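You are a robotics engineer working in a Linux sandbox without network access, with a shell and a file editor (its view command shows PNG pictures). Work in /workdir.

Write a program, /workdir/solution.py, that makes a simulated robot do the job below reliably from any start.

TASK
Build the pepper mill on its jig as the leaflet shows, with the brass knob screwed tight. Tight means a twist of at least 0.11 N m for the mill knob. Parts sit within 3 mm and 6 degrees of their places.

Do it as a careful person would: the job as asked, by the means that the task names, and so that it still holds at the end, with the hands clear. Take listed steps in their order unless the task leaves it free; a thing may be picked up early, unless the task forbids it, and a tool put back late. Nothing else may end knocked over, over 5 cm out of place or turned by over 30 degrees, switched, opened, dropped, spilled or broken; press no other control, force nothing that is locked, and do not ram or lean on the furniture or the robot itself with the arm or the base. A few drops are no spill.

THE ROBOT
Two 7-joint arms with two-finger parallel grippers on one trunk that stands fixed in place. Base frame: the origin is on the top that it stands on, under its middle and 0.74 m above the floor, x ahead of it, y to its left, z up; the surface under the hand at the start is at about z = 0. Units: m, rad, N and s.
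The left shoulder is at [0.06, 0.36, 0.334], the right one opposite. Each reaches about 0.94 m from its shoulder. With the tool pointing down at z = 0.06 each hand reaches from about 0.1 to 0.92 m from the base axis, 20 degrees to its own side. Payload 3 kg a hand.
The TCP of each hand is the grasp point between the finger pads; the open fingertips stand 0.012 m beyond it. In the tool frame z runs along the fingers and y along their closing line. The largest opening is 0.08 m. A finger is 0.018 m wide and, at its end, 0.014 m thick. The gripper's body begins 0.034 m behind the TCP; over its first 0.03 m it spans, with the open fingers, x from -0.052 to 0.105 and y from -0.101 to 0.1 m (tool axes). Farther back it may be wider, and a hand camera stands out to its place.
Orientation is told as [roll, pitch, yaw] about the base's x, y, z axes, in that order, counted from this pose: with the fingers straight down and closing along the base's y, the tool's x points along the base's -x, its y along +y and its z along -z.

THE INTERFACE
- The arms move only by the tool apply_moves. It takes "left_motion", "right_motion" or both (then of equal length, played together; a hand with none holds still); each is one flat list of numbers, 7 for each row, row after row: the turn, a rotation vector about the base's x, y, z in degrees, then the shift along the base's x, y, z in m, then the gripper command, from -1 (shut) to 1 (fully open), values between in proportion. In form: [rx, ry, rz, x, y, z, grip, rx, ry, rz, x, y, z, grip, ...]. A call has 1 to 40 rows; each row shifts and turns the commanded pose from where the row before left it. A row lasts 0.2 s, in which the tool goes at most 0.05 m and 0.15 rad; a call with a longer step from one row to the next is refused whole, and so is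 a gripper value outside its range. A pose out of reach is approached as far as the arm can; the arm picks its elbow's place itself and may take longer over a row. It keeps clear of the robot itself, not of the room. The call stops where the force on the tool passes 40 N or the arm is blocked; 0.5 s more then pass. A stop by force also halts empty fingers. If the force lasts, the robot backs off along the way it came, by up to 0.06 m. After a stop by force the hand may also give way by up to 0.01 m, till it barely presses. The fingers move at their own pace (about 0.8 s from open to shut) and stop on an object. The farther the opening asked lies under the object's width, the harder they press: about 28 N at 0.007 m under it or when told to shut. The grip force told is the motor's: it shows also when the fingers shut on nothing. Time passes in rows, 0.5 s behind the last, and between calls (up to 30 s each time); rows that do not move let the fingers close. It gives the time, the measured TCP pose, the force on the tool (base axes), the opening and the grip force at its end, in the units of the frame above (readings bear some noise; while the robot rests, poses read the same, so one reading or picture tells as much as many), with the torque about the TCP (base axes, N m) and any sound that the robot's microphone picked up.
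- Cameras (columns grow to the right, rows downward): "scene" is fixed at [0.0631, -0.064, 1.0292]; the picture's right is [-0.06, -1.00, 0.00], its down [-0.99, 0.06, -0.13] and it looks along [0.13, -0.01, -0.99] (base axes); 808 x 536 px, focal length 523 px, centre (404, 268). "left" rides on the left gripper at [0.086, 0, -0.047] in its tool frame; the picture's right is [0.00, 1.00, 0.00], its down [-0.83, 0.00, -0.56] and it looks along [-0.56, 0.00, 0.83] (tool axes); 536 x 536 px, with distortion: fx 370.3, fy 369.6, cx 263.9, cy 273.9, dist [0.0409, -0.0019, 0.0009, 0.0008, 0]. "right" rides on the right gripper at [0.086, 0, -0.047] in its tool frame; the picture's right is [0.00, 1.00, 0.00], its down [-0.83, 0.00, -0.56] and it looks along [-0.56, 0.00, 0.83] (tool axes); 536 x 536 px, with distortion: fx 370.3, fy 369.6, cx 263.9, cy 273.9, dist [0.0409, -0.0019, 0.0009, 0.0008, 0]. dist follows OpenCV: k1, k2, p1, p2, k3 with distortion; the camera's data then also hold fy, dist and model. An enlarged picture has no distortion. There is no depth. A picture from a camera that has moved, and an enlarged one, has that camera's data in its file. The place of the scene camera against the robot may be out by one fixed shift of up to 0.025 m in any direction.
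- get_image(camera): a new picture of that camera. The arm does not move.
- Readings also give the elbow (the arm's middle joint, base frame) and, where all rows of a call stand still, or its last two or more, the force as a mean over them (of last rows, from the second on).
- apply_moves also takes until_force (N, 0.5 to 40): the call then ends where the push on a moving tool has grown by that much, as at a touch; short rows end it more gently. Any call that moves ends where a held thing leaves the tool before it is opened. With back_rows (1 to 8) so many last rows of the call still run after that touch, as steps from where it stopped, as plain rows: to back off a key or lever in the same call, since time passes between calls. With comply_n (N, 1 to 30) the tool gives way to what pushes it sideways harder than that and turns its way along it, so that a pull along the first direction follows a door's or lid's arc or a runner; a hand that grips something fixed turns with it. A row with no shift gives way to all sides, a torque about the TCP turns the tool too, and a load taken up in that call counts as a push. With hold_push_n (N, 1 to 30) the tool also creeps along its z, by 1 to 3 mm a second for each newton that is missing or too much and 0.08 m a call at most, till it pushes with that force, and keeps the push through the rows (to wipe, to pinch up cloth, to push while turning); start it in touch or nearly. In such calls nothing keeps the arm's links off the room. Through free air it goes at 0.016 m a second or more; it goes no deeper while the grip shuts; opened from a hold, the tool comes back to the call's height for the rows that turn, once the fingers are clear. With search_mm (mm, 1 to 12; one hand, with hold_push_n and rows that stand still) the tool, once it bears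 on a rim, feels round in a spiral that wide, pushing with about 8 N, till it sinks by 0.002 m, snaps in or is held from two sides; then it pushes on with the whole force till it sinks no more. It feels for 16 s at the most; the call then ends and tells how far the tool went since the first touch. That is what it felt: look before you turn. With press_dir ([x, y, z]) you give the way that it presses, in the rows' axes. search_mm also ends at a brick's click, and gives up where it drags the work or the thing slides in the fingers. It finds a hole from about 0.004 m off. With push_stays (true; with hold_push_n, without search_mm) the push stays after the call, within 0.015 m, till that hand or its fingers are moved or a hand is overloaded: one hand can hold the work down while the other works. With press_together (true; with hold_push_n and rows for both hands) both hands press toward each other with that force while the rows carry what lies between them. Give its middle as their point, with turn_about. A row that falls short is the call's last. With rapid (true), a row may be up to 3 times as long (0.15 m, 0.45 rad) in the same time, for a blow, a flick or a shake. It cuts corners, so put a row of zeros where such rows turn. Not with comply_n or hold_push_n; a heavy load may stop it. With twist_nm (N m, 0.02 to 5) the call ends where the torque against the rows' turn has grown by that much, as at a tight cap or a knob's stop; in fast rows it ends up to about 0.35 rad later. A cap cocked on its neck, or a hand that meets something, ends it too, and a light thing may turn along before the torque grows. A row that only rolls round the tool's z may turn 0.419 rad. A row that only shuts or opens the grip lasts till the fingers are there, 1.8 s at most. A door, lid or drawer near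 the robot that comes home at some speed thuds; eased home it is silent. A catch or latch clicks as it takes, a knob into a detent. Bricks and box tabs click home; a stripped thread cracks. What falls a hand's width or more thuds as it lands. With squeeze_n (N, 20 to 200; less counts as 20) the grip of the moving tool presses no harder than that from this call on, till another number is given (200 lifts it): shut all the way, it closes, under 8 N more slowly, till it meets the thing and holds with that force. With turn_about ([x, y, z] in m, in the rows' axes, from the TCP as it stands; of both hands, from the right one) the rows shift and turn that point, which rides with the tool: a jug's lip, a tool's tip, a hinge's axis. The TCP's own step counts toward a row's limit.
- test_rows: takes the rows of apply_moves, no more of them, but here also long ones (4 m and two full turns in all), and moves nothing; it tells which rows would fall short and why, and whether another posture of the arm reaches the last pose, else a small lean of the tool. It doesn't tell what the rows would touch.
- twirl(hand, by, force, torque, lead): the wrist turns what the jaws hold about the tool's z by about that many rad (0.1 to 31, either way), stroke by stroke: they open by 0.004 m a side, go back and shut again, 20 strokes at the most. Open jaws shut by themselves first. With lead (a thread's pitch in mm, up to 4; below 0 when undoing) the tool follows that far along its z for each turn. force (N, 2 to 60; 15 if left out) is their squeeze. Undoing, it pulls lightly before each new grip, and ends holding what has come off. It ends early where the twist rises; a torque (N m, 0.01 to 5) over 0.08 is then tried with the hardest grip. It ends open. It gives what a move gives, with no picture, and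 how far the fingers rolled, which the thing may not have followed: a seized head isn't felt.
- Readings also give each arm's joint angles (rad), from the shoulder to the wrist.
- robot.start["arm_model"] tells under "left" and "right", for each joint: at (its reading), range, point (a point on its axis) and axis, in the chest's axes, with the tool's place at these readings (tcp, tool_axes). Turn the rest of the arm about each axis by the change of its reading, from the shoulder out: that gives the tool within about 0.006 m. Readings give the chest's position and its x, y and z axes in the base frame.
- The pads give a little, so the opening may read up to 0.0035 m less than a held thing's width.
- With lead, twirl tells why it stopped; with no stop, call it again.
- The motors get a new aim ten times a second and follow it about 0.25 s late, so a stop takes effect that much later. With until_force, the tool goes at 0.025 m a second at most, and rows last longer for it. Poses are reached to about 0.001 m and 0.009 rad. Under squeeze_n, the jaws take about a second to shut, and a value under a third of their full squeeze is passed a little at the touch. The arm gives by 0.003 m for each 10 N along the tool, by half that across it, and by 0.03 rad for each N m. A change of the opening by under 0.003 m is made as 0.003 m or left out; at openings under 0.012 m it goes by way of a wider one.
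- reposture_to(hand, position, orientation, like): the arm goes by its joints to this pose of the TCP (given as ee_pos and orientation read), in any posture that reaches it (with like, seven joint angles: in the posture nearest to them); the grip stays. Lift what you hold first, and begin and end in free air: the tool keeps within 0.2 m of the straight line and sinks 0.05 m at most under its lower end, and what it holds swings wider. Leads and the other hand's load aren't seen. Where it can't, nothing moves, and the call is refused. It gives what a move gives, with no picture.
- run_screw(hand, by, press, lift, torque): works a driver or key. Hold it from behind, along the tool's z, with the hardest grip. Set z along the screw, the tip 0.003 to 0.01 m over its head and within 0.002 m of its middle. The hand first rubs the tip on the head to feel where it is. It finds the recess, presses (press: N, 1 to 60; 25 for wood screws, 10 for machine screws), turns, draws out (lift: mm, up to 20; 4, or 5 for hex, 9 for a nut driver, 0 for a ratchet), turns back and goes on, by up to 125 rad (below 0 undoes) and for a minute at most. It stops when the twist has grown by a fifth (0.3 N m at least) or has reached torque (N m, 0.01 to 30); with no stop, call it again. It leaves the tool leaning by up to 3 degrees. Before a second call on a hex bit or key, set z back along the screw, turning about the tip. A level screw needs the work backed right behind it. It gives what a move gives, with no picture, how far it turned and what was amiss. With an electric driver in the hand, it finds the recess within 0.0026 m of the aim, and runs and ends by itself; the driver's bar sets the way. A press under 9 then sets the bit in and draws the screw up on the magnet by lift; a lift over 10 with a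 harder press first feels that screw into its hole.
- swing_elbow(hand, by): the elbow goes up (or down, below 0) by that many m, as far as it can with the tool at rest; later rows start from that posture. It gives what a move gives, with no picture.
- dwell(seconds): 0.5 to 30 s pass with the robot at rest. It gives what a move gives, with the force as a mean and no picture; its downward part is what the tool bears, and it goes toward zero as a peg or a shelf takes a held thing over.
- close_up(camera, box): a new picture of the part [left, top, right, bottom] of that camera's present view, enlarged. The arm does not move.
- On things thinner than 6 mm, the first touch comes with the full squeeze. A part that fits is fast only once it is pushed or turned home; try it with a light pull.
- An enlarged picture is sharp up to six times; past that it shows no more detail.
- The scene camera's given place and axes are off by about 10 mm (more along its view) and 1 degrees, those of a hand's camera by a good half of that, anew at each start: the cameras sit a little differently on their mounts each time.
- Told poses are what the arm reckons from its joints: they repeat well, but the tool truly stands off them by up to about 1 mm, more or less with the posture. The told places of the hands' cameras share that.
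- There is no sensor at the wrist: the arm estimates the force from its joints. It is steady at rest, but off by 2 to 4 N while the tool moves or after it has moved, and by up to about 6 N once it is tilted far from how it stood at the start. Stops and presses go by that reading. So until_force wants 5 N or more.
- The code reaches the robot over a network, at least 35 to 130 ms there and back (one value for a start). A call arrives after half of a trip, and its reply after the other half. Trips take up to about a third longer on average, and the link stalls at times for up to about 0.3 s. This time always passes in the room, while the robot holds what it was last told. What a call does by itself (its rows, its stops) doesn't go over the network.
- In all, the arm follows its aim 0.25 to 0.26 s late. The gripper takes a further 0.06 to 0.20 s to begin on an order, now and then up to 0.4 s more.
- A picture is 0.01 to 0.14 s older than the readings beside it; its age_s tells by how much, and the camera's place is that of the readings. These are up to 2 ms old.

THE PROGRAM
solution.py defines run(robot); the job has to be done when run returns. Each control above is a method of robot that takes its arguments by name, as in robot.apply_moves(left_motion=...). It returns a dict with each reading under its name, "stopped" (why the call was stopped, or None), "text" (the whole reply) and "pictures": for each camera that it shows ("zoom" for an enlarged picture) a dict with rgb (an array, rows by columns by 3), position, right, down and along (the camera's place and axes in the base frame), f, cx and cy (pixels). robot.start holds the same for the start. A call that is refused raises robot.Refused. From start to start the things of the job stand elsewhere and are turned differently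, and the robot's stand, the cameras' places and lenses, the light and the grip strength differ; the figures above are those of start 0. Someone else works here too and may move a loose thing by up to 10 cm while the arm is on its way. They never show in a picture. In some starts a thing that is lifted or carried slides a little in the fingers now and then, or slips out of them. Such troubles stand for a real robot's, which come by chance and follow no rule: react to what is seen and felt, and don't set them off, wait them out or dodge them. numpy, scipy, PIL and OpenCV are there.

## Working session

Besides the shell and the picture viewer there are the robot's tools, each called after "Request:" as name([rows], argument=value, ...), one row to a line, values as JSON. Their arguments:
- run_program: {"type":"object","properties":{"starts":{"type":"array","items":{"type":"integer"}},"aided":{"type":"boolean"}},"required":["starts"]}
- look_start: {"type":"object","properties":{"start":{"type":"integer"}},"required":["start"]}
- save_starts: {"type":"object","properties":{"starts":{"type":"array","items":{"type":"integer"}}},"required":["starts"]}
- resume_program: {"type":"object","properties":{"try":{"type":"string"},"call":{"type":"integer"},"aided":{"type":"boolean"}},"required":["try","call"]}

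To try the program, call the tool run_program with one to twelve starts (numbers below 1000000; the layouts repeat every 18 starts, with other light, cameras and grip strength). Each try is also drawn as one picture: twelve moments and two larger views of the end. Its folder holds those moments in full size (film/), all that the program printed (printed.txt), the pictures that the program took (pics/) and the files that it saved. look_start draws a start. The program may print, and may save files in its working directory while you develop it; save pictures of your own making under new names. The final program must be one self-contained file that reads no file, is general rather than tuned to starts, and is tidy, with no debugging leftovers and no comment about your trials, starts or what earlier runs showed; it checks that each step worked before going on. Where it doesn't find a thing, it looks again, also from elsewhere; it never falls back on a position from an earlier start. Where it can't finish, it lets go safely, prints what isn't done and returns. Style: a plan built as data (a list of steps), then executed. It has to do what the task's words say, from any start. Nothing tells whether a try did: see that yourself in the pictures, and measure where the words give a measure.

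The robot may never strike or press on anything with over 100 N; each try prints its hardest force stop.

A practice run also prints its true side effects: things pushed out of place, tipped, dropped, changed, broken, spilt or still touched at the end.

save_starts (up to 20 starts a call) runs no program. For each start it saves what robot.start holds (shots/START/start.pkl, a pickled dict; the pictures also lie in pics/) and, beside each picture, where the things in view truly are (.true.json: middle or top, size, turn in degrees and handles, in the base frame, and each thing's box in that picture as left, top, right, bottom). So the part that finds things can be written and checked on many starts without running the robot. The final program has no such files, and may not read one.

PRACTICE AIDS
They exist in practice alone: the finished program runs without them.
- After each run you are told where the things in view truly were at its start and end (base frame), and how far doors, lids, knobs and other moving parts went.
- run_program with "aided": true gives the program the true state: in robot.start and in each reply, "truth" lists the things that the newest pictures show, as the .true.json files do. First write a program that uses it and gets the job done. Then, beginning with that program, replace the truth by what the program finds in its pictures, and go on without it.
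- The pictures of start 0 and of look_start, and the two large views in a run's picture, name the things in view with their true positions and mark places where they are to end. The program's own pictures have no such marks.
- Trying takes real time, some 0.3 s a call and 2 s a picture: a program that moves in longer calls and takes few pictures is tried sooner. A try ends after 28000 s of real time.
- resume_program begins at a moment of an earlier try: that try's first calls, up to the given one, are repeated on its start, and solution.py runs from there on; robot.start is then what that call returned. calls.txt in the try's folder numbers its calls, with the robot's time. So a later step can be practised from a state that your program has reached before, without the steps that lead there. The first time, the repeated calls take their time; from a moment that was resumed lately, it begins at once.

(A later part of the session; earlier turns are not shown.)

```bash
cd /workdir; cat src/60_job.py src/70_plan.py; cat dev/spy.py dev/log.sh
```

```text
# ----------------------------------------------------------------- the job

# Poses of the left hand for looking over the table: x, y, z, yaw, lean.
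LOOKOUTS = ((0.34, 0.25, 0.52, 0.0, 0.44), (0.5, 0.42, 0.46, 0.4, 0.5), (0.3, 0.08, 0.46, -0.5, 0.5))

# Views of the jig for calibrating a camera: change of yaw, lean, distance.
CALIBRATION_VIEWS = ((0.0, 0.0, 0.3), (-1.2, 0.0, 0.19), (-0.6, LEAN, 0.19), (0.6, LEAN, 0.19), (1.2, 0.0, 0.19))

# Where a part is tried next when it doesn't go on: mm along and across the hand, and a turn.
NUDGES = ((0, 0, 0), (0, 0, 0), (1, 0, 0), (-1, 0, 0), (0, 0.8, 0.06), (0, -0.8, -0.06), (2, 0, 0), (-2, 0, 0),
          (0, 0, 0.14), (0, 0, -0.14), (3, 0, 0), (-3, 0, 0))

KNOB_TORQUE, KNOB_PITCH = 0.16, 0.8


def carry_height(part):
    return 0.08 if part is SHAFT else TIP_HEIGHT + 0.014


def grip_opening(part):
    return min(OPEN, 2 * part.radius + 0.014)


class Job:
    """The steps of the job."""

    def __init__(self, robot):
        self.robot = robot
        self.arms = left, right = Arm(robot, "left"), Arm(robot, "right")
        left.other, right.other = right, left
        self.bench = Bench(self.arms)
        self.stale, self.just_surveyed = True, False

    # ---- looking

    def raise_hands(self):
        for arm in self.arms:
            arm.move(Pose(at_height(arm.pose.p, max(arm.pose.p[2], TOP_HEIGHT - 0.02)), arm.pose.R))
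        for arm in self.arms:
            arm.park()

    def look_over_table(self, things, needed, depth=0.0):
        """Finds the leaflet and the things anew; looks from further places for those that are needed."""
        bench = self.bench
        for thing in things:
            bench.places.pop(thing, None)
        for index, (x, y, z, yaw, lean) in enumerate(LOOKOUTS):
            views = []
            for arm in sorted(self.arms, key=lambda arm: arm.outward * arm.pose.p[1]):
                if index and not bench.missing(needed):
                    return
                if index:
                    arm.other.park()
                arm.station([x, y * arm.outward, z], yaw * arm.outward, lean)
                if index:
                    bench.scan(arm, arm.look(), things, depth)
            if not index:
                views = [arm.look() for arm in self.arms]
                bench.leaflet, contrast = find_leaflet(views)
                if contrast < 0.4:
                    raise Trouble("the leaflet is not to be seen")
                for arm, view in zip(self.arms, views):
                    bench.scan(arm, view, things, depth)

    def find_jig(self):
        self.look_over_table([JIG, HOLDER], [JIG, HOLDER], depth=0.025)
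        if self.bench.missing([JIG]):
            raise Trouble("the jig is not to be seen")

    def calibrate(self, side):
        """Finds how a camera truly sits on its hand, from views of the jig."""
        arm = self.arms[side]
        jig = self.bench.places[JIG]
        jig, yaw = Pose(at_height(jig.p, 0), jig.R), heading(jig.p - arm.chain.shoulder) / 2
        arm.other.park()
        arm.station(at_height(jig.p, TOP_HEIGHT), yaw, 0.0)
        top, matches = arm.pose, []
        for change, lean, distance in ((0.0, 0.0, None), *CALIBRATION_VIEWS):
            boss = jig.out(BOSS_HEIGHT * UP)
            if distance:
                axes = tool_axes(yaw + change, lean)
                goal = Pose(boss - axes @ (arm.mount.p + distance * arm.mount.axis), axes)
                if arm.clearance([goal], self.bench.room(arm)) < 0.01:
                    continue
                arm.trail = [top]
                arm.move(goal)
            view = arm.look(boss, 0.035 if distance else 0.08)
            pose, support = locate(view, JIG, jig, freedom((0.03, 0.03, 0.025), (0, 0, 0.05)), keep=5)
            if support > 0.45:
                matches.append(Match.of(view, JIG.shape, pose, (), 3))
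                arm.mount, jig = adjust_mount(matches, jig, arm.told_mount)
        arm.retreat()
        views = [match.view for match in matches]
        for _ in range(2):
            for view in views:
                view.camera = view.tool @ arm.mount
            fits = [locate(view, JIG, jig, freedom((0.002, 0.002, 0.003), (0, 0, 0.02)), keep=1) for view in views]
            matches = [Match.of(view, JIG.shape, pose, (), 3) for view, (pose, _) in zip(views, fits)]
            arm.mount, jig = adjust_mount(matches, jig, arm.told_mount)
        if sum(support > 0.45 and norm((pose.p - jig.p)[:2]) < 0.0018 for pose, support in fits) < 4:
            arm.mount = arm.told_mount
            raise Trouble(f"the {arm.side} camera's views of the jig don't agree")
        arm.jig = self.bench.places[JIG] = Pose(at_height(jig.p, 0), jig.R)

    def find_parts(self, needed=PARTS):
        loose = [part for part in PARTS if part not in self.bench.built]
        holder = self.bench.places.get(HOLDER)
        self.look_over_table(loose + [HOLDER] * (SHAFT in loose), needed)
        if holder:
            self.bench.places.setdefault(HOLDER, holder)
        self.stale, self.just_surveyed = False, True

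    def check_surroundings(self, arm, point):
        if not self.just_surveyed and self.bench.sight(arm.look(), smoothing=30).has_stray(at_height(point, 0), 0.2):
            raise Trouble("something on the table has been moved")

    def find_below(self, arm, part):
        """Measures a part exactly from the hand that hovers over it."""
        guess, hiders = self.bench.places[part], self.bench.things(but=part) + arm.fingers()
        view = arm.look(part.middle(guess), 0.55 * part.size + 0.008)
        lying, sway = abs(guess.axis[2]) < 0.98, 0.04 * (part is SHAFT)
        free = freedom((0.007, 0.007, 0), (sway, sway, 0.3 * (part.keyed or lying)))
        pose, support = locate(view, part, guess, free, hiders)
        if support < 0.27:
            raise Trouble(f"the {part.name} is no longer where it was")
        self.bench.places[part] = pose
        return pose

    def find_in_hand(self, arm):
        """Measures how the held part sits in the fingers: as it was taken, slid down, or askew."""
        part, guess = arm.holding, arm.pose @ arm.held
        if part is SHAFT:
            view = arm.look(guess.out(0.01 * UP), 0.022)
        else:
            view = arm.look(part.middle(guess), 0.55 * part.size + 0.006)
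        across = arm.pose.R[:, 1]
        axes = np.c_[np.cross(across, UP), across, UP]
        tilt, spin = 0.001 / max(norm(arm.held.p), 0.03), 0.04 * part.keyed
        slips = [freedom((0.001, 0.001, 0.001), (tilt / 2, tilt, spin), axes),
                 freedom((0.001, 0.001, 0.012), (tilt / 2, tilt, spin), axes),
                 freedom((0.005, 0.001, 0.012), (tilt, 6 * tilt, 3 * spin), axes)]
        fits = [locate(view, part, guess, free, arm.fingers(), pivot=arm.pose.p)
                for free in slips[:1 if part is SPRING else None]]
        pose, support = fits[np.argmax([support - 0.08 * rank for rank, (_, support) in enumerate(fits)])]
        if support < 0.22:
            raise Trouble(f"the {part.name} is not to be seen in the fingers")
        arm.held = arm.pose.inverse() @ pose

    def find_entry(self, arm, part):
        """Where a part has to go in: the jig's socket, or the shaft's tip."""
        hiders = [(part, arm.pose @ arm.held)]
        if part is SHAFT:
            view = arm.look(arm.jig.out(BOSS_HEIGHT * UP), 0.028)
            pose, support = locate(view, JIG, arm.jig, freedom((0.003, 0.003, 0)), hiders)
        else:
            view = arm.look(arm.jig.out((TIP_HEIGHT - 0.007) * UP), 0.018)
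            hiders += [(thing, pose) for thing, pose in self.bench.mill(arm.jig) if thing is not SHAFT]
            pose, support = locate(view, SHAFT_END, self.bench.seat(SHAFT, arm.jig),
                                   freedom((0.01, 0.01, 0), (0, 0, 0.05)), hiders)
        if support < 0.3:
            raise Trouble(f"the place for the {part.name} is not to be seen")
        return pose.p

    def is_seated(self, arm, part, poses):
        """Looks at a part's seat from two poses; the parallax tells how high the part is."""
        seat, places, slopes = self.bench.seat(part, arm.jig), [], []
        for pose in poses:
            arm.move(pose, pace=0.025)
            middle = seat.out(0.007 * UP) if part is SHAFT else part.middle(seat)
            view = arm.look(middle, 0.02 if part is SHAFT else 0.55 * part.size + 0.006)
            hiders = [(JIG, arm.jig), *self.bench.mill(arm.jig), *arm.fingers()]
            place, support = locate(view, part, seat, freedom((0.004, 0.004, 0), (0, 0, 0.1 * part.keyed)), hiders)
            if support < 0.25:
                return False
            ray = middle - view.camera.p
            places.append(place.p - seat.p)
            slopes.append(at_height(ray / ray[2], 0))
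        parallax = slopes[0] - slopes[1]
        height = (places[1] - places[0]) @ parallax / (parallax @ parallax)
        return abs(height) < (0.008 if part is SPRING else 0.003) and norm(places[0] + height * slopes[0]) < 0.003

    # ---- handling

    def best_route(self, part, ways_for, to_mill):
        routes = []
        for arm in self.arms:
            room, goal_room = (self.bench.room(arm, part, mill) for mill in (True, not to_mill))
            try:
                ways = ways_for(arm)
                routes.append((plan_route(arm.chain, ways, grip_opening(part), room, goal_room, carry_height(part)), arm))
            except Trouble:
                continue
        return min(routes, key=lambda route: route[0].cost, default=(None, None))

    def take(self, arm, part, way):
        """Grips a part and lifts it to the way's via point."""
        before, axes = self.bench.places[part], tool_axes(way.yaw, way.lean)
        grip, via = Pose(way.point, axes), Pose(way.via, axes)
        arm.other.park()
        arm.reposture(way.top_q)
        self.check_surroundings(arm, way.point)
        arm.opening = grip_opening(part)
        if arm.clearance([via, grip.raised(HOVER), grip], self.bench.room(arm, part)) < -0.003:
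            raise Trouble(f"the {arm.side} arm is in no posture to take the {part.name}")
        arm.advance(via)
        arm.advance(grip.raised(HOVER))
        pose = self.find_below(arm, part)
        self.check_surroundings(arm, way.point)
        if part is SHAFT or abs(pose.axis[2]) < 0.98:
            grip = pose @ before.inverse() @ grip
        else:
            grip = grip.shifted(pose.p - before.p)
        arm.move(grip.raised(HOVER))
        arm.trail.append(arm.pose)
        if not any(arm.feel(grip) or arm.pose.p[2] < grip.p[2] + 0.003 for _ in range(2)):
            raise Trouble(f"the hand met something on its way down to the {part.name}")
        arm.grasp, arm.held = arm.pose, arm.pose.inverse() @ pose
        arm.held.p[1] -= part.middle(arm.held)[1]
        arm.set_opening(0.0)
        if not 0.003 < arm.gap < 2 * part.radius + 0.003:
            arm.set_opening(grip_opening(part))
            raise Trouble(f"the fingers missed the {part.name}")
        arm.holding = part
        del self.bench.places[part]
        arm.retreat(depth=1, pace=0.03)

    def shift_part(self, part):
        """Sets a part down on a free spot, turning it toward upright on the way."""
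        pose = self.bench.places[part]
        way, arm = self.best_route(part, lambda arm: ways_to_spot(part, pose, self.bench.free_spot(arm, part)), False)
        if arm is None:
            raise Trouble(f"neither hand can get at the {part.name}")
        self.take(arm, part, way)
        self.bench.fallen.add(part)
        self.stale = True
        end = Pose(way.end, tool_axes(way.end_yaw, way.end_lean))
        over = at_height(way.end, carry_height(part) + way.lift)
        arm.advance(Pose(stood_back(over, way.end_yaw), end.R))
        arm.advance(Pose(over, end.R))
        arm.set_down(end, grip_opening(part))
        arm.leave()

    def lower(self, arm, axes, place, depth, enough):
        """Lowers the held part at a place, trying around it till its bottom is low enough."""
        def goal(nudge, height):
            along, across, twist = nudge
            turned = about_z(twist) @ axes
            side = turned[:, 1]
            bottom = at_height(place, height) + 0.001 * (along * np.cross(side, UP) + across * side)
            return Pose(bottom - turned @ arm.held.p, turned)

        for attempt, nudge in enumerate(NUDGES):
            if attempt == 1:
                self.find_in_hand(arm)
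            bottom = (arm.pose @ arm.held).p[2]
            if bottom < enough:
                return
            if attempt:
                arm.move(arm.pose.raised(0.004), pace=0.004)
                arm.move(goal(nudge, bottom + 0.004), pace=0.004)
            arm.feel(goal(nudge, depth), pace=0.003)
        if (arm.pose @ arm.held).p[2] > enough:
            raise Trouble(f"the {arm.holding.name} doesn't go on")

    def thread(self, arm, part, way):
        """Brings the held part over the mill and down to its seat, or as near as the hand can follow."""
        axes = tool_axes(way.end_yaw, way.end_lean)
        over = at_height(way.end, carry_height(part) + way.lift)
        arm.advance(Pose(stood_back(over, way.end_yaw), axes))
        self.find_in_hand(arm)
        entry = self.find_entry(arm, part)
        pose = arm.pose @ arm.held
        if pose.tilt > 0.3:
            raise Trouble(f"the {part.name} is askew in the fingers")
        twist = wrap(arm.jig.yaw - pose.yaw, QUARTER) if part.keyed else 0.0
        axes = about_z(twist) @ righting(pose.axis) @ arm.pose.R
        start = Pose(at_height(entry, carry_height(part)) - axes @ arm.held.p, axes)
        if start.p[2] > arm.pose.p[2] + 0.002:
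            arm.advance(Pose(at_height(arm.pose.p, start.p[2]), arm.pose.R))
        arm.advance(start, pace=0.02)
        arm.trail.append(arm.pose)
        if part is SHAFT:
            self.lower(arm, axes, entry, part.seat - 0.001, part.seat + 0.003)
        elif part is KNOB:
            self.lower(arm, axes, entry, part.seat, TIP_HEIGHT - 0.004)
        else:
            end = max(part.seat - 0.001, way.end[2] + (axes @ arm.held.p)[2])
            if end < SHOULDER_HEIGHT - 0.01:
                self.lower(arm, axes, entry, SHOULDER_HEIGHT - 0.008, SHOULDER_HEIGHT - 0.004)
                entry = arm.jig.p + np.clip((entry - arm.jig.p) / 2, -0.001, 0.001)
            self.lower(arm, axes, entry, end, end + 0.0035)

    def screw_down(self, arm):
        """Turns the knob till its twist has risen to the torque that holds it tight."""
        arm.holding, arm.opening = None, grip_opening(KNOB)
        for _ in range(6):
            reply = arm.read(self.robot.twirl(hand=arm.side, by=31, force=15, torque=KNOB_TORQUE, lead=KNOB_PITCH))
            if "rose to the torque" in (reply["stopped"] or ""):
                return
        raise Trouble("the knob doesn't get tight")

    def fit(self, part):
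        """Takes a part from the table and fits it to the mill."""
        bench, arm = self.bench, None
        for _ in range(5):
            if self.stale or bench.missing([part]):
                self.find_parts([part])
            if bench.missing([part]):
                raise Trouble(f"the {part.name} is not to be seen")
            pose = bench.places[part]
            if is_upright(pose):
                way, arm = self.best_route(part, lambda arm: ways_to_mill(part, pose, arm.jig), True)
            if arm:
                break
            self.shift_part(part)
        else:
            raise Trouble(f"the {part.name} can't be brought to a handy place")
        self.take(arm, part, way)
        self.thread(arm, part, way)
        if part is KNOB:
            self.screw_down(arm)
        arm.holding = None
        arm.set_opening(min(OPEN, grip_opening(part) + 0.02))
        over = Pose(at_height(arm.pose.p, arm.trail[-1].p[2] + 0.015), arm.pose.R)
        arm.trail = [Pose(at_height(over.p, TOP_HEIGHT), over.R), over]
        aside = Pose(stood_back(over.p, way.end_yaw), over.R)
        seated = self.is_seated(arm, part, [over, aside])
        arm.trail.pop()
        arm.leave()
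        if not seated:
            raise Trouble(f"the {part.name} is not seen in its seat")
        bench.built.append(part)
        self.just_surveyed = False

    def clear_hands(self):
        for arm in self.arms:
            arm.park()

    def recover(self):
        """Puts back what a hand still holds, and takes the hands up and out of the way."""
        self.stale = True
        for arm in self.arms:
            for _ in range(3):
                try:
                    if arm.holding:
                        arm.retreat(depth=1, pace=0.02)
                        arm.advance(arm.grasp.raised(HOVER))
                        arm.set_down(arm.grasp, grip_opening(arm.holding))
                    arm.retreat(pace=0.025)
                    arm.set_opening(OPEN)
                    break
                except Trouble as trouble:
                    print(f"While drawing back: {trouble}.")


# ---------------------------------------------------------------- the plan

@dataclass(frozen=True)
class Step:
    words: str
    action: str
    arguments: tuple = ()
    attempts: int = 3


PLAN = [
    Step("raise the hands", "raise_hands"),
    Step("find the jig", "find_jig"),
    Step("calibrate the left camera", "calibrate", (0,)),
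    Step("calibrate the right camera", "calibrate", (1,)),
    Step("find the parts", "find_parts"),
    *(Step(f"fit the {part.name}", "fit", (part,), attempts=6) for part in PARTS),
    Step("take the hands clear", "clear_hands"),
]


def carry_out(job, step):
    """Tries a step till it has worked; tells whether it has."""
    for _ in range(step.attempts):
        try:
            getattr(job, step.action)(*step.arguments)
            return True
        except (Trouble, job.robot.Refused) as trouble:
            print(f"Trying to {step.words}: {trouble}.")
            job.bench.fallen.update(part for part in step.arguments if part in PARTS)
            job.recover()
    return False


def run(robot):
    job = Job(robot)
    for index, step in enumerate(PLAN):
        if not carry_out(job, step):
            print("Not done: " + "; ".join(left.words for left in PLAN[index:]) + ".")
            return
    print("The pepper mill is built, and its knob is tight.")


import pickle, time, sys, traceback
from PIL import Image
np.set_printoptions(precision=4, suppress=True, linewidth=200)
class Spy:
    """dev: keeps the truth, logs stops and sounds"""
    def __init__(s, robot):
        s._r, s.start, s.Refused, s.truth, s.t, s.n, s.fresh = robot, robot.start, robot.Refused, {}, 0, 0, {}
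        s._note('start', robot.start)
    def _note(s, name, r):
        s.t = r.get('t', s.t)
        if 'truth' in r and r.get('pictures'):
            T = r['truth']; T = T if isinstance(T, list) else T['things']
            s.fresh = {t['name']: t for t in T}; s.truth.update(s.fresh)
        if r.get('stopped'):
            side = 'left' if '(left' in r['stopped'] else 'right'
            print(f'   [{s.n}] STOP', r['stopped'].split(';')[0].replace('the force on the tool changed by as much as was asked', 'touch'), r.get(side + '_wrist_force'), r.get(side + '_ee_pos'))
        if r.get('heard'): print(f'   [{s.n}] HEARD', r['heard'])
        if name in ('twirl', 'run_screw'): print(f'   [{s.n}]', [l for l in r['text'].split('\n') if l.split('_')[0] not in ('left', 'right') and 'chest' not in l and 'head pan' not in l])
        s.last = r
        return r
    def __getattr__(s, name):
        def call(**k):
            s.n += 1
            return s._note(name, getattr(s._r, name)(**k))
        return call
SPY = None
def caller(k=2): return sys._getframe(k).f_code.co_name
_look = Arm.look
def look(self, point=None, reach=0.0):
    v = _look(self, point, reach); r = self.robot
    v.name = name = f'v{r.n:04d}_{caller()}'.replace('<', '').replace('>', '')
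    Image.fromarray(v.rgb).save(name + '.png', compress_level=1)
    m = self.mount
    pickle.dump(dict(side=self.side, f=v.f, cx=v.centre[0], cy=v.centre[1], tool=(v.tool.p, v.tool.R), mount=(m.p, m.R), told=(self.told_mount.p, self.told_mount.R),
                     truth=r.fresh, gap=self.gap, q=self.q, point=point, reach=reach, other=self.other.q, held=self.holding and (self.holding.name, self.held.p, self.held.R),
                     places={k.name: (p.p, p.R) for k, p in JOB.bench.places.items()}, built=[p.name for p in JOB.bench.built],
                     leaflet=JOB.bench.leaflet and (JOB.bench.leaflet.p, JOB.bench.leaflet.R)), open(name + '.pkl', 'wb'))
    return v
Arm.look = look
def versus(thing, pose):
    t = SPY.fresh.get(thing.name)
    if not t: return ''
    return f'err {((thing.middle(pose) - t["centre"]) * 1000).round(1)} tilt {np.degrees(pose.tilt):.0f}/{t["tilt"]}' + (f' dyaw {np.degrees(wrap(pose.yaw - np.radians(t["yaw"]), QUARTER)):.0f}' if thing.keyed else '')
_locate = locate
def locate(view, thing, guess, *a, **k):
    pose, s = _locate(view, thing, guess, *a, **k); c = caller()
    if c == '<listcomp>': c = caller(3)
    if c not in ('identify', 'calibrate'):
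        print(f'  {view.name} {thing.name} sup {s:.2f} d {((thing.middle(pose) - thing.middle(guess)) * 1000).round(1)}', versus(thing, pose))
        with open(view.name + '.fit', 'ab') as f: pickle.dump((thing.name, pose.p, pose.R, s, guess.p, guess.R), f)
    return pose, s
_identify = identify
def identify(sight, blob, things, fallen, depth=0.0):
    t0 = time.process_time(); s, thing, pose = _identify(sight, blob, things, fallen, depth)
    print(f'  {sight.view.name} blob {blob.point(0)[:2].round(3)} {blob.length * 1000:.0f}{"c" * bool(blob.cut)} ->', thing and f'{thing.name} {s:.2f} {versus(thing, pose)}', f'{time.process_time() - t0:.0f}s')
    if thing:
        with open(sight.view.name + '.fit', 'ab') as f: pickle.dump((thing.name, pose.p, pose.R, s, pose.p, pose.R), f)
    return s, thing, pose
_route = Job.best_route
def best_route(self, part, ways_for, to_mill):
    w, a = _route(self, part, ways_for, to_mill)
    print('  route', to_mill, a and f'{a.side} cost {w.cost:.2f} at {w.point.round(3)} lean {np.degrees(w.lean):.0f}->{np.degrees(w.end_lean):.0f} yaw {np.degrees(wrap(w.yaw)):.0f}->{np.degrees(wrap(w.end_yaw)):.0f} least {w.least:.3f}')
    return w, a
Job.best_route = best_route
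_carry = carry_out
def carry_out(job, step):
    global JOB; JOB = job
    print(f'== {step.words} t={SPY.t:.0f} call {SPY.n}'); ok = _carry(job, step)
    if step.action == 'calibrate':
        a = job.arms[step.arguments[0]]; print('  mount', ((a.mount.p - a.told_mount.p) * 1000).round(1), np.degrees(turn_between(a.told_mount.R, a.mount.R)).round(2), 'jig', a.jig and (a.jig.p * 1000).round(1), a.jig and round(np.degrees(a.jig.yaw), 2))
    return ok
_run = run
def run(robot):
    global SPY; SPY = Spy(robot); _run(SPY); print(f'END t={SPY.t:.0f} calls {SPY.n}')
#!/bin/bash
# compact log: dev/log.sh RUN [all]
if [ -n "$2" ]; then cut -c1-170 /workdir/runs/$1/printed.txt | awk '!($1==p && /find_in_hand/){print} {p=$1}'; else grep -E "^==|Trying|While|Not done|HEARD|left the|blocked|passed|Trace|Error|built|strokes" /workdir/runs/$1/printed.txt | cut -c1-200; fi
```

```bash
cd /workdir; dev/log.sh 011_start2; ls runs/011_start2 | head -150 | tr '\n' ' '; ls runs/011_start2/film; grep -n "head" runs/011_start2/printed.txt | cut -c1-200 | head -50
```

```text
== raise the hands t=0 call 0
== find the jig t=7 call 4
== calibrate the left camera t=12 call 11
== calibrate the right camera t=51 call 25
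== find the parts t=82 call 39
== fit the mill shaft t=88 call 57
== fit the grinding cone t=151 call 80
== fit the grinding ring t=206 call 107
== fit the spring t=254 call 133
== fit the guide bush t=304 call 160
== fit the mill foot t=357 call 187
== fit the mill body t=407 call 213
== fit the mill head t=458 call 240
Trying to fit the mill head: the hand met something on its way down to the mill head.
Trying to fit the mill head: the hand met something on its way down to the mill head.
Trying to fit the mill head: the hand met something on its way down to the mill head.
Trying to fit the mill head: the hand met something on its way down to the mill head.
Trying to fit the mill head: the hand met something on its way down to the mill head.
Trying to fit the mill head: the hand met something on its way down to the mill head.
Not done: fit the mill head; fit the drive plate; fit the mill knob; take the hands clear.
calls.txt film film.png pics printed.txt solution.py v0007_look_over_table.pkl v0007_look_over_table.png v0008_look_over_table.pkl v0008_look_over_table.png v0009_scan.fit v0009_scan.pkl v0009_scan.png v0010_scan.pkl v0010_scan.png v0011_scan.fit v0011_scan.pkl v0011_scan.png v0014_calibrate.pkl v0014_calibrate.png v0016_calibrate.pkl v0016_calibrate.png v0018_calibrate.pkl v0018_calibrate.png v0020_calibrate.pkl v0020_calibrate.png v0022_calibrate.pkl v0022_calibrate.png v0024_calibrate.pkl v0024_calibrate.png v0028_calibrate.pkl v0028_calibrate.png v0030_calibrate.pkl v0030_calibrate.png v0032_calibrate.pkl v0032_calibrate.png v0034_calibrate.pkl v0034_calibrate.png v0036_calibrate.pkl v0036_calibrate.png v0038_calibrate.pkl v0038_calibrate.png v0042_look_over_table.pkl v0042_look_over_table.png v0043_look_over_table.pkl v0043_look_over_table.png v0044_scan.fit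 v0044_scan.pkl v0044_scan.png v0045_scan.fit v0045_scan.pkl v0045_scan.png v0046_find_shaft_in_holder.fit v0046_find_shaft_in_holder.pkl v0046_find_shaft_in_holder.png v0047_scan.fit v0047_scan.pkl v0047_scan.png v0048_scan.fit v0048_scan.pkl v0048_scan.png v0049_scan.fit v0049_scan.pkl v0049_scan.png v0050_scan.pkl v0050_scan.png v0051_scan.pkl v0051_scan.png v0052_scan.fit v0052_scan.pkl v0052_scan.png v0053_scan.fit v0053_scan.pkl v0053_scan.png v0054_scan.fit v0054_scan.pkl v0054_scan.png v0055_scan.fit v0055_scan.pkl v0055_scan.png v0056_scan.fit v0056_scan.pkl v0056_scan.png v0057_scan.fit v0057_scan.pkl v0057_scan.png v0062_find_below.fit v0062_find_below.pkl v0062_find_below.png v0069_find_in_hand.fit v0069_find_in_hand.pkl v0069_find_in_hand.png v0070_find_entry.fit v0070_find_entry.pkl v0070_find_entry.png v0073_find_in_hand.fit v0073_find_in_hand.pkl v0073_find_in_hand.png v0076_is_seated.fit v0076_is_seated.pkl v0076_is_seated.png v0078_is_seated.fit v0078_is_seated.pkl v0078_is_seated.png v0083_check_surroundings.pkl v0083_check_surroundings.png v0086_find_below.fit v0086_find_below.pkl v0086_find_below.png v0087_check_surroundings.pkl v0087_check_surroundings.png v0094_find_in_hand.fit v0094_find_in_hand.pkl v0094_find_in_hand.png v0095_find_entry.fit v0095_find_entry.pkl v0095_find_entry.png v0098_find_in_hand.fit v0098_find_in_hand.pkl v0098_find_in_hand.png v0100_find_in_hand.fit v0100_find_in_hand.pkl v0100_find_in_hand.png v0103_is_seated.fit v0103_is_seated.pkl v0103_is_seated.png v0105_is_seated.fit v0105_is_seated.pkl v0105_is_seated.png v0109_check_surroundings.pkl v0109_check_surroundings.png v0112_find_below.fit v0112_find_below.pkl v0112_find_below.png v0113_check_surroundings.pkl v0113_check_surroundings.png v0120_find_in_hand.fit v0120_find_in_hand.pkl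 v0120_find_in_hand.png v0121_find_entry.fit v0121_find_entry.pkl v0121_find_entry.png v0124_find_in_hand.fit v0124_find_in_hand.pkl v0124_find_in_hand.png v0126_find_in_hand.fit v0126_find_in_hand.pkl v0126_find_in_hand.png v0129_is_seated.fit v0129_is_seated.pkl 00_0s.png
01_25s.png
02_56s.png
03_98s.png
04_126s.png
05_158s.png
06_205s.png
07_259s.png
08_326s.png
09_455s.png
10_561s.png
11_687s.png
22:  v0054_scan blob [ 0.44  -0.206] 61 -> mill head 1.64 err [ 0.9 -0.3  0.3] tilt 0/0 1s
122:== fit the mill head t=458 call 240
124:  v0246_find_below mill head sup 0.47 d [-1.2  0.4  0. ] err [-0.3  0.1  0.3] tilt 0/0
127:Trying to fit the mill head: the hand met something on its way down to the mill head.
131:  v0263_scan blob [ 0.44  -0.207] 61 -> mill head 1.62 err [ 0.6 -0.4  0.3] tilt 0/0 3s
134:  v0269_find_below mill head sup 0.52 d [-0.7  0.5  0. ] err [-0.1  0.1  0.3] tilt 0/0
137:Trying to fit the mill head: the hand met something on its way down to the mill head.
140:  v0284_scan blob [ 0.44  -0.206] 61 -> mill head 1.62 err [ 0.9 -0.6  0.3] tilt 0/0 3s
143:  v0290_find_below mill head sup 0.57 d [-0.8  0.8  0. ] err [0.1 0.3 0.3] tilt 0/0
146:Trying to fit the mill head: the hand met something on its way down to the mill head.
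150:  v0306_scan blob [ 0.44  -0.207] 62 -> mill head 1.63 err [ 0.5 -0.5  0.3] tilt 0/0 3s
153:  v0312_find_below mill head sup 0.54 d [-0.4  0.6  0. ] err [0.1 0.2 0.3] tilt 0/0
156:Trying to fit the mill head: the hand met something on its way down to the mill head.
159:  v0327_scan blob [ 0.441 -0.208] 61 -> mill head 1.63 err [ 0.6 -0.8  0.3] tilt 0/0 3s
162:  v0333_find_below mill head sup 0.48 d [-0.7  0.8  0. ] err [-0.1  0.   0.3] tilt 0/0
165:Trying to fit the mill head: the hand met something on its way down to the mill head.
168:  v0348_scan blob [ 0.44  -0.207] 60 -> mill head 1.63 err [ 0.8 -0.7  0.3] tilt 0/0 3s
171:  v0354_find_below mill head sup 0.48 d [-1.   0.8  0. ] err [-0.1  0.1  0.3] tilt 0/0
174:Trying to fit the mill head: the hand met something on its way down to the mill head.
175:Not done: fit the mill head; fit the drive plate; fit the mill knob; take the hands clear.
```

```bash
cd /workdir; cat dev/data.py dev/t_find.py dev/mont.py | head -150; dev/log.sh 011_start0
```

```text
import glob,pickle,os,sys,time
sys.path.insert(0,'/workdir/dev')
from full import *
from PIL import Image
np.set_printoptions(precision=3,suppress=True,linewidth=200)
def files(run,pat): return sorted(f[:-4] for f in glob.glob(f'/workdir/runs/{run}/v*_{pat}.pkl'))
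def load(f,mounts=None):
    d=pickle.load(open(f+'.pkl','rb')); pic=dict(rgb=np.array(Image.open(f+'.png')),f=d['f'],cx=d['cx'],cy=d['cy'])
    v=View(pic,Pose(*d['tool']),mounts[d['side']] if mounts else Pose(*d['mount'])); v.d=d; v.name=os.path.basename(f); return v
def draw(v,shape,pose,hiders=(),label='',im=None):
    im=v.rgb.copy() if im is None else im
    snug=max(1.5,.00035*v.scale(pose.p)); m=Match.of(v,shape,pose,hiders,snug)
    for p,w,e in zip(v.project(pose.out(m.points)),m.weights,m.misses(pose)):
        cv2.circle(im,tuple(int(x*16) for x in p),22,(0,255,0) if w*np.exp(-(e/snug)**2)>.3 else (255,0,0),-1,cv2.LINE_AA,4)
    cv2.putText(im,v.name[:24]+' '+label,(4,20),0,.6,(255,255,0),1,cv2.LINE_AA); return im
def show(ims,cols,size=380,out='/tmp/m.png'):
    ims=[cv2.resize(i,(size,size),interpolation=cv2.INTER_AREA) for i in ims]; ims+=[ims[0]*0]*(-len(ims)%cols)
    Image.fromarray(np.vstack([np.hstack(ims[i:i+cols]) for i in range(0,len(ims),cols)])).save(out)
def tpose(t): return Pose(np.array([*t['centre'][:2],t['foot_top_z'][0]]),about_z(np.radians(t['yaw'])))
BY={p.name.replace(' ','-'):p for p in PARTS}
def mounts(run): return {k:Pose(*v) for k,v in pickle.load(open(f'/workdir/runs/{run}/cal.pk','rb')).items()}
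def first_truth(run):
    T={}
    for f in files(run,'*'):
        for k,t in pickle.load(open(f+'.pkl','rb'))['truth'].items(): T.setdefault(k,t)
    return T
from data import *
st=pickle.load(open('/workdir/shots/1/start.pkl','rb'))
chest=Pose(np.array(st['chest position']),np.eye(3)); CH={s:Chain(st['arm_model'][s],chest) for s in('left','right')}
def robot_solids(v):
    d=v.d; out=[]
    for s in CH:
        q=d['q'] if s==d['side'] else d['other']
        c,r=CH[s].balls(np.array(q)[None],np.vstack([HAND_BALLS[13:],finger_balls(d['gap'])]))
        out+=list(c[0][:,None]+BALL*r[:,None,None])
    out+=[np.vstack([[x,y,z]+BALL*[r,r,0] for z in(0,h)]) for x,y,r,h in POLE]
    return out
if __name__=='__main__':
    ims=[]
    for run in('010_start1','010_start3','010_start11'):
        M=mounts(run); vs=[load(f,M) for f in files(run,'survey')]
        t0=time.time(); leaf,c=find_leaflet(vs); L=first_truth(run)['mill leaflet']; R=about_z(np.radians(L['yaw']+90))
        print(run,leaf.p,np.degrees(leaf.yaw),c,'true',np.array(L['centre'])-R[:,0]*.0965,L['yaw']+90,time.time()-t0)
        for v in vs:
            t0=time.time(); s=Sight(v,robot_solids(v)+[leaflet_corners(leaf,.012)]); B=s.blobs(); print(len(B),time.time()-t0,[round(b.length*1000) for b in B])
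            im=v.rgb.copy(); im[~s.open]//=3; cv2.drawContours(im,s.contours,-1,(255,0,0),1)
            for b in B: cv2.circle(im,tuple(int(x) for x in b.pixel),int(b.length*v.scale(b.point(0))/2+3),(0,255,0),1)
            ims.append(im)
    show(ims,3,536)
import sys
from PIL import Image, ImageDraw
def mont(files,out,cols=3,size=None,label=True):
    ims=[Image.open(f).convert('RGB') for f in files]
    if size: ims=[i.resize((int(i.width*size/i.height),size),Image.LANCZOS) for i in ims]
    w=max(i.width for i in ims);h=max(i.height for i in ims)
    M=Image.new('RGB',(w*min(cols,len(ims)),h*((len(ims)+cols-1)//cols)))
    for k,i in enumerate(ims):
        if label: ImageDraw.Draw(i).text((3,3),files[k].split('/')[-1],fill=(255,255,0))
        M.paste(i,((k%cols)*w,(k//cols)*h))
    M.save(out)
if __name__=='__main__':
    mont(sys.argv[3:],'/tmp/m.png',int(sys.argv[1]),int(sys.argv[2]))
== raise the hands t=0 call 0
== find the jig t=8 call 4
== calibrate the left camera t=13 call 10
== calibrate the right camera t=47 call 24
== find the parts t=79 call 38
== fit the mill shaft t=84 call 56
== fit the grinding cone t=146 call 79
== fit the grinding ring t=195 call 105
   [114] STOP stopped in row 18 (right hand): the arm was blocked (forearm on something outside) [1.2, 0.1, -1.7] [0.4761, -0.0915, 0.0173]
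   [115] STOP stopped in row 3 (right hand): the arm was blocked (forearm on something outside) [1.6, -0.3, -1.8] [0.4784, -0.0886, 0.0178]
Trying to fit the grinding ring: the hand met something on its way down to the grinding ring.
   [153] HEARD thud
== fit the spring t=290 call 159
== fit the guide bush t=340 call 186
== fit the mill foot t=396 call 213
Trying to fit the mill foot: the mill foot is no longer where it was.
== fit the mill body t=481 call 260
== fit the mill head t=530 call 287
== fit the drive plate t=578 call 314
== fit the mill knob t=618 call 338
   [356] ['t: 703.8', 'hardest press of base, trunk or arm so far: 48 N', 'stops so far: 2', 'fingers rolled: 16.581', 'strokes: 6']
   [357] ['t: 773.4', 'hardest press of base, trunk or arm so far: 48 N', 'stops so far: 2', 'fingers rolled: 18.85', 'strokes: 7']
   [358] ['t: 797.5', 'hardest press of base, trunk or arm so far: 48 N', 'stops so far: 2', 'fingers rolled: 2.478', 'strokes: 3', 'stopped: the twist at the wrist rose to the torque asked for']
== take the hands clear t=806 call 365
The pepper mill is built, and its knob is tight.
```

```bash
cd /workdir; sed -n 120,128p runs/011_start2/printed.txt | cut -c1-220; grep -n "route" runs/011_start0/printed.txt runs/011_start2/printed.txt | cut -c1-200; python3 dev/mont.py 3 420 runs/011_start2/film/09_455s.png runs/011_start2/film/10_561s.png runs/011_start2/film/11_687s.png runs/011_start2/v0246_find_below.png runs/011_start2/v0247_check_surroundings.png runs/011_start0/v0113_check_surroundings.png
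```

```text
  v0236_is_seated mill body sup 0.55 d [-0.4 -0.7  0. ] err [1.2 0.8 0. ] tilt 0/0
  v0238_is_seated mill body sup 0.59 d [-0.5 -0.8  0. ] err [1.  0.6 0. ] tilt 0/0
== fit the mill head t=458 call 240
  route True right cost 0.33 at [ 0.436 -0.207  0.021] lean 42->42 yaw -120->-60 least 0.015
  v0246_find_below mill head sup 0.47 d [-1.2  0.4  0. ] err [-0.3  0.1  0.3] tilt 0/0
   [249] STOP stopped in row 17 (right hand): touch [-1.5, 1.3, 3.2] [0.4347, -0.2068, 0.0274]
   [250] STOP stopped in row 2 (right hand): touch [-2.6, 1.3, 2.5] [0.4347, -0.207, 0.0273]
Trying to fit the mill head: the hand met something on its way down to the mill head.
  v0260_scan blob [0.595 0.174] 33 -> drive plate 1.63 err [1.6 1.4 0.3] tilt 0/0 dyaw -1 1s
runs/011_start0/printed.txt:25:  route True left cost 0.00 at [0.42  0.21  0.142] lean 0->0 yaw -0->0 least 0.092
runs/011_start0/printed.txt:38:  route True left cost 0.04 at [0.274 0.248 0.015] lean 42->42 yaw 0->23 least 0.036
runs/011_start0/printed.txt:53:  route True right cost 1.50 at [ 0.474 -0.091  0.012] lean 0->0 yaw 30->30 least 0.024
runs/011_start0/printed.txt:68:  route True right cost 1.50 at [ 0.474 -0.091  0.012] lean 0->0 yaw -30->-30 least 0.020
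runs/011_start0/printed.txt:84:  route True left cost 0.01 at [0.44  0.053 0.015] lean 42->42 yaw -165->-165 least 0.022
runs/011_start0/printed.txt:93:  route True right cost 0.02 at [ 0.127 -0.146  0.015] lean 42->42 yaw 30->30 least 0.019
runs/011_start0/printed.txt:109:  route True right cost 0.00 at [ 0.325 -0.218  0.051] lean 42->42 yaw -45->-45 least 0.064
runs/011_start0/printed.txt:120:  route True right cost 0.00 at [ 0.274 -0.291  0.051] lean 42->42 yaw 15->15 least 0.055
runs/011_start0/printed.txt:135:  route True left cost 0.00 at [0.285 0.088 0.04 ] lean 42->42 yaw 15->15 least 0.051
runs/011_start0/printed.txt:150:  route True right cost 0.53 at [ 0.183 -0.268  0.021] lean 42->42 yaw 45->45 least 0.030
runs/011_start0/printed.txt:166:  route True right cost 1.72 at [0.095 0.187 0.015] lean 42->42 yaw -30->-16 least 0.027
runs/011_start0/printed.txt:178:  route True right cost 0.00 at [ 0.484 -0.321  0.014] lean 0->0 yaw -15->-15 least 0.029
runs/011_start2/printed.txt:27:  route True left cost 0.00 at [0.421 0.161 0.142] lean 0->0 yaw 0->0 least 0.097
runs/011_start2/printed.txt:39:  route True right cost 0.08 at [0.217 0.142 0.015] lean 42->42 yaw -45->-53 least 0.027
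runs/011_start2/printed.txt:54:  route True right cost 0.00 at [ 0.289 -0.333  0.015] lean 42->42 yaw -15->-15 least 0.027
runs/011_start2/printed.txt:69:  route True left cost 0.00 at [0.273 0.103 0.015] lean 42->42 yaw 30->30 least 0.040
runs/011_start2/printed.txt:78:  route True right cost 0.00 at [ 0.267 -0.272  0.015] lean 42->42 yaw 30->30 least 0.020
runs/011_start2/printed.txt:93:  route True right cost 0.00 at [ 0.24  -0.538  0.051] lean 42->42 yaw -60->-60 least 0.057
runs/011_start2/printed.txt:108:  route True left cost 0.00 at [ 0.245 -0.001  0.04 ] lean 42->42 yaw 30->30 least 0.033
runs/011_start2/printed.txt:123:  route True right cost 0.33 at [ 0.436 -0.207  0.021] lean 42->42 yaw -120->-60 least 0.015
runs/011_start2/printed.txt:133:  route True right cost 0.33 at [ 0.436 -0.207  0.021] lean 42->42 yaw -120->-60 least 0.015
runs/011_start2/printed.txt:142:  route True right cost 0.32 at [ 0.436 -0.208  0.021] lean 42->42 yaw -120->-60 least 0.015
runs/011_start2/printed.txt:152:  route True right cost 0.32 at [ 0.436 -0.207  0.021] lean 42->42 yaw -120->-60 least 0.015
runs/011_start2/printed.txt:161:  route True right cost 0.31 at [ 0.436 -0.208  0.021] lean 42->42 yaw -120->-60 least 0.015
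runs/011_start2/printed.txt:170:  route True right cost 0.31 at [ 0.436 -0.208  0.021] lean 42->42 yaw -120->-60 least 0.015Traceback (most recent call last):
  File "/workdir/dev/mont.py", line 13, in <module>
    mont(sys.argv[3:],'/tmp/m.png',int(sys.argv[1]),int(sys.argv[2]))
    ~~~~^^^^^^^^^^^^^^^^^^^^^^^^^^^^^^^^^^^^^^^^^^^^^^^^^^^^^^^^^^^^^
  File "/workdir/dev/mont.py", line 4, in mont
    ims=[Image.open(f).convert('RGB') for f in files]
         ~~~~~~~~~~^^^
    fp = builtins.open(filename, "rb")
FileNotFoundError: [Errno 2] No such file or directory: 'runs/011_start0/v0113_check_surroundings.png'
```

View /tmp/m.png

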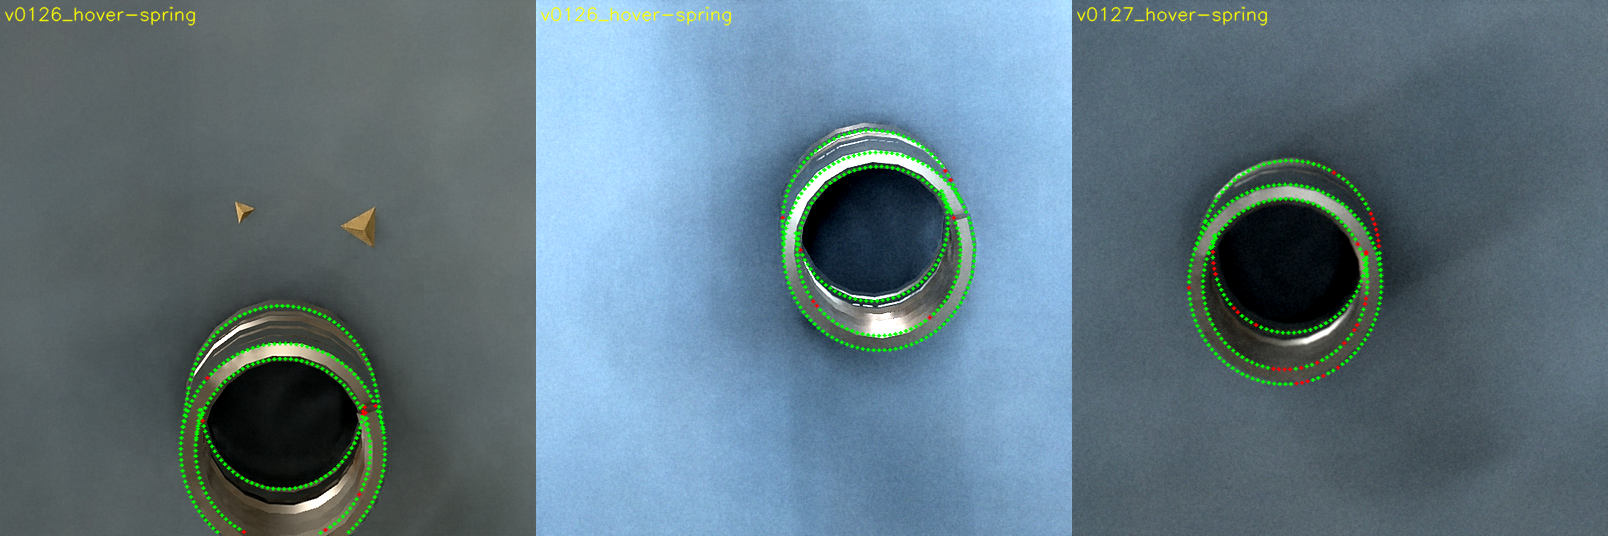

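```bash
cd /workdir; ls runs/011_start2/v024* runs/011_start0/v011*png; python3 dev/mont.py 3 420 runs/011_start2/film/09_455s.png runs/011_start2/film/10_561s.png runs/011_start2/film/11_687s.png runs/011_start2/v0246_find_below.png runs/011_start2/v0247_check_surroundings.png runs/011_start0/v0112*.png
```

```text
runs/011_start0/v0111_find_below.png
runs/011_start0/v0112_check_surroundings.png
runs/011_start2/v0243_check_surroundings.pkl
runs/011_start2/v0243_check_surroundings.png
runs/011_start2/v0246_find_below.fit
runs/011_start2/v0246_find_below.pkl
runs/011_start2/v0246_find_below.png
runs/011_start2/v0247_check_surroundings.pkl
runs/011_start2/v0247_check_surroundings.png
```

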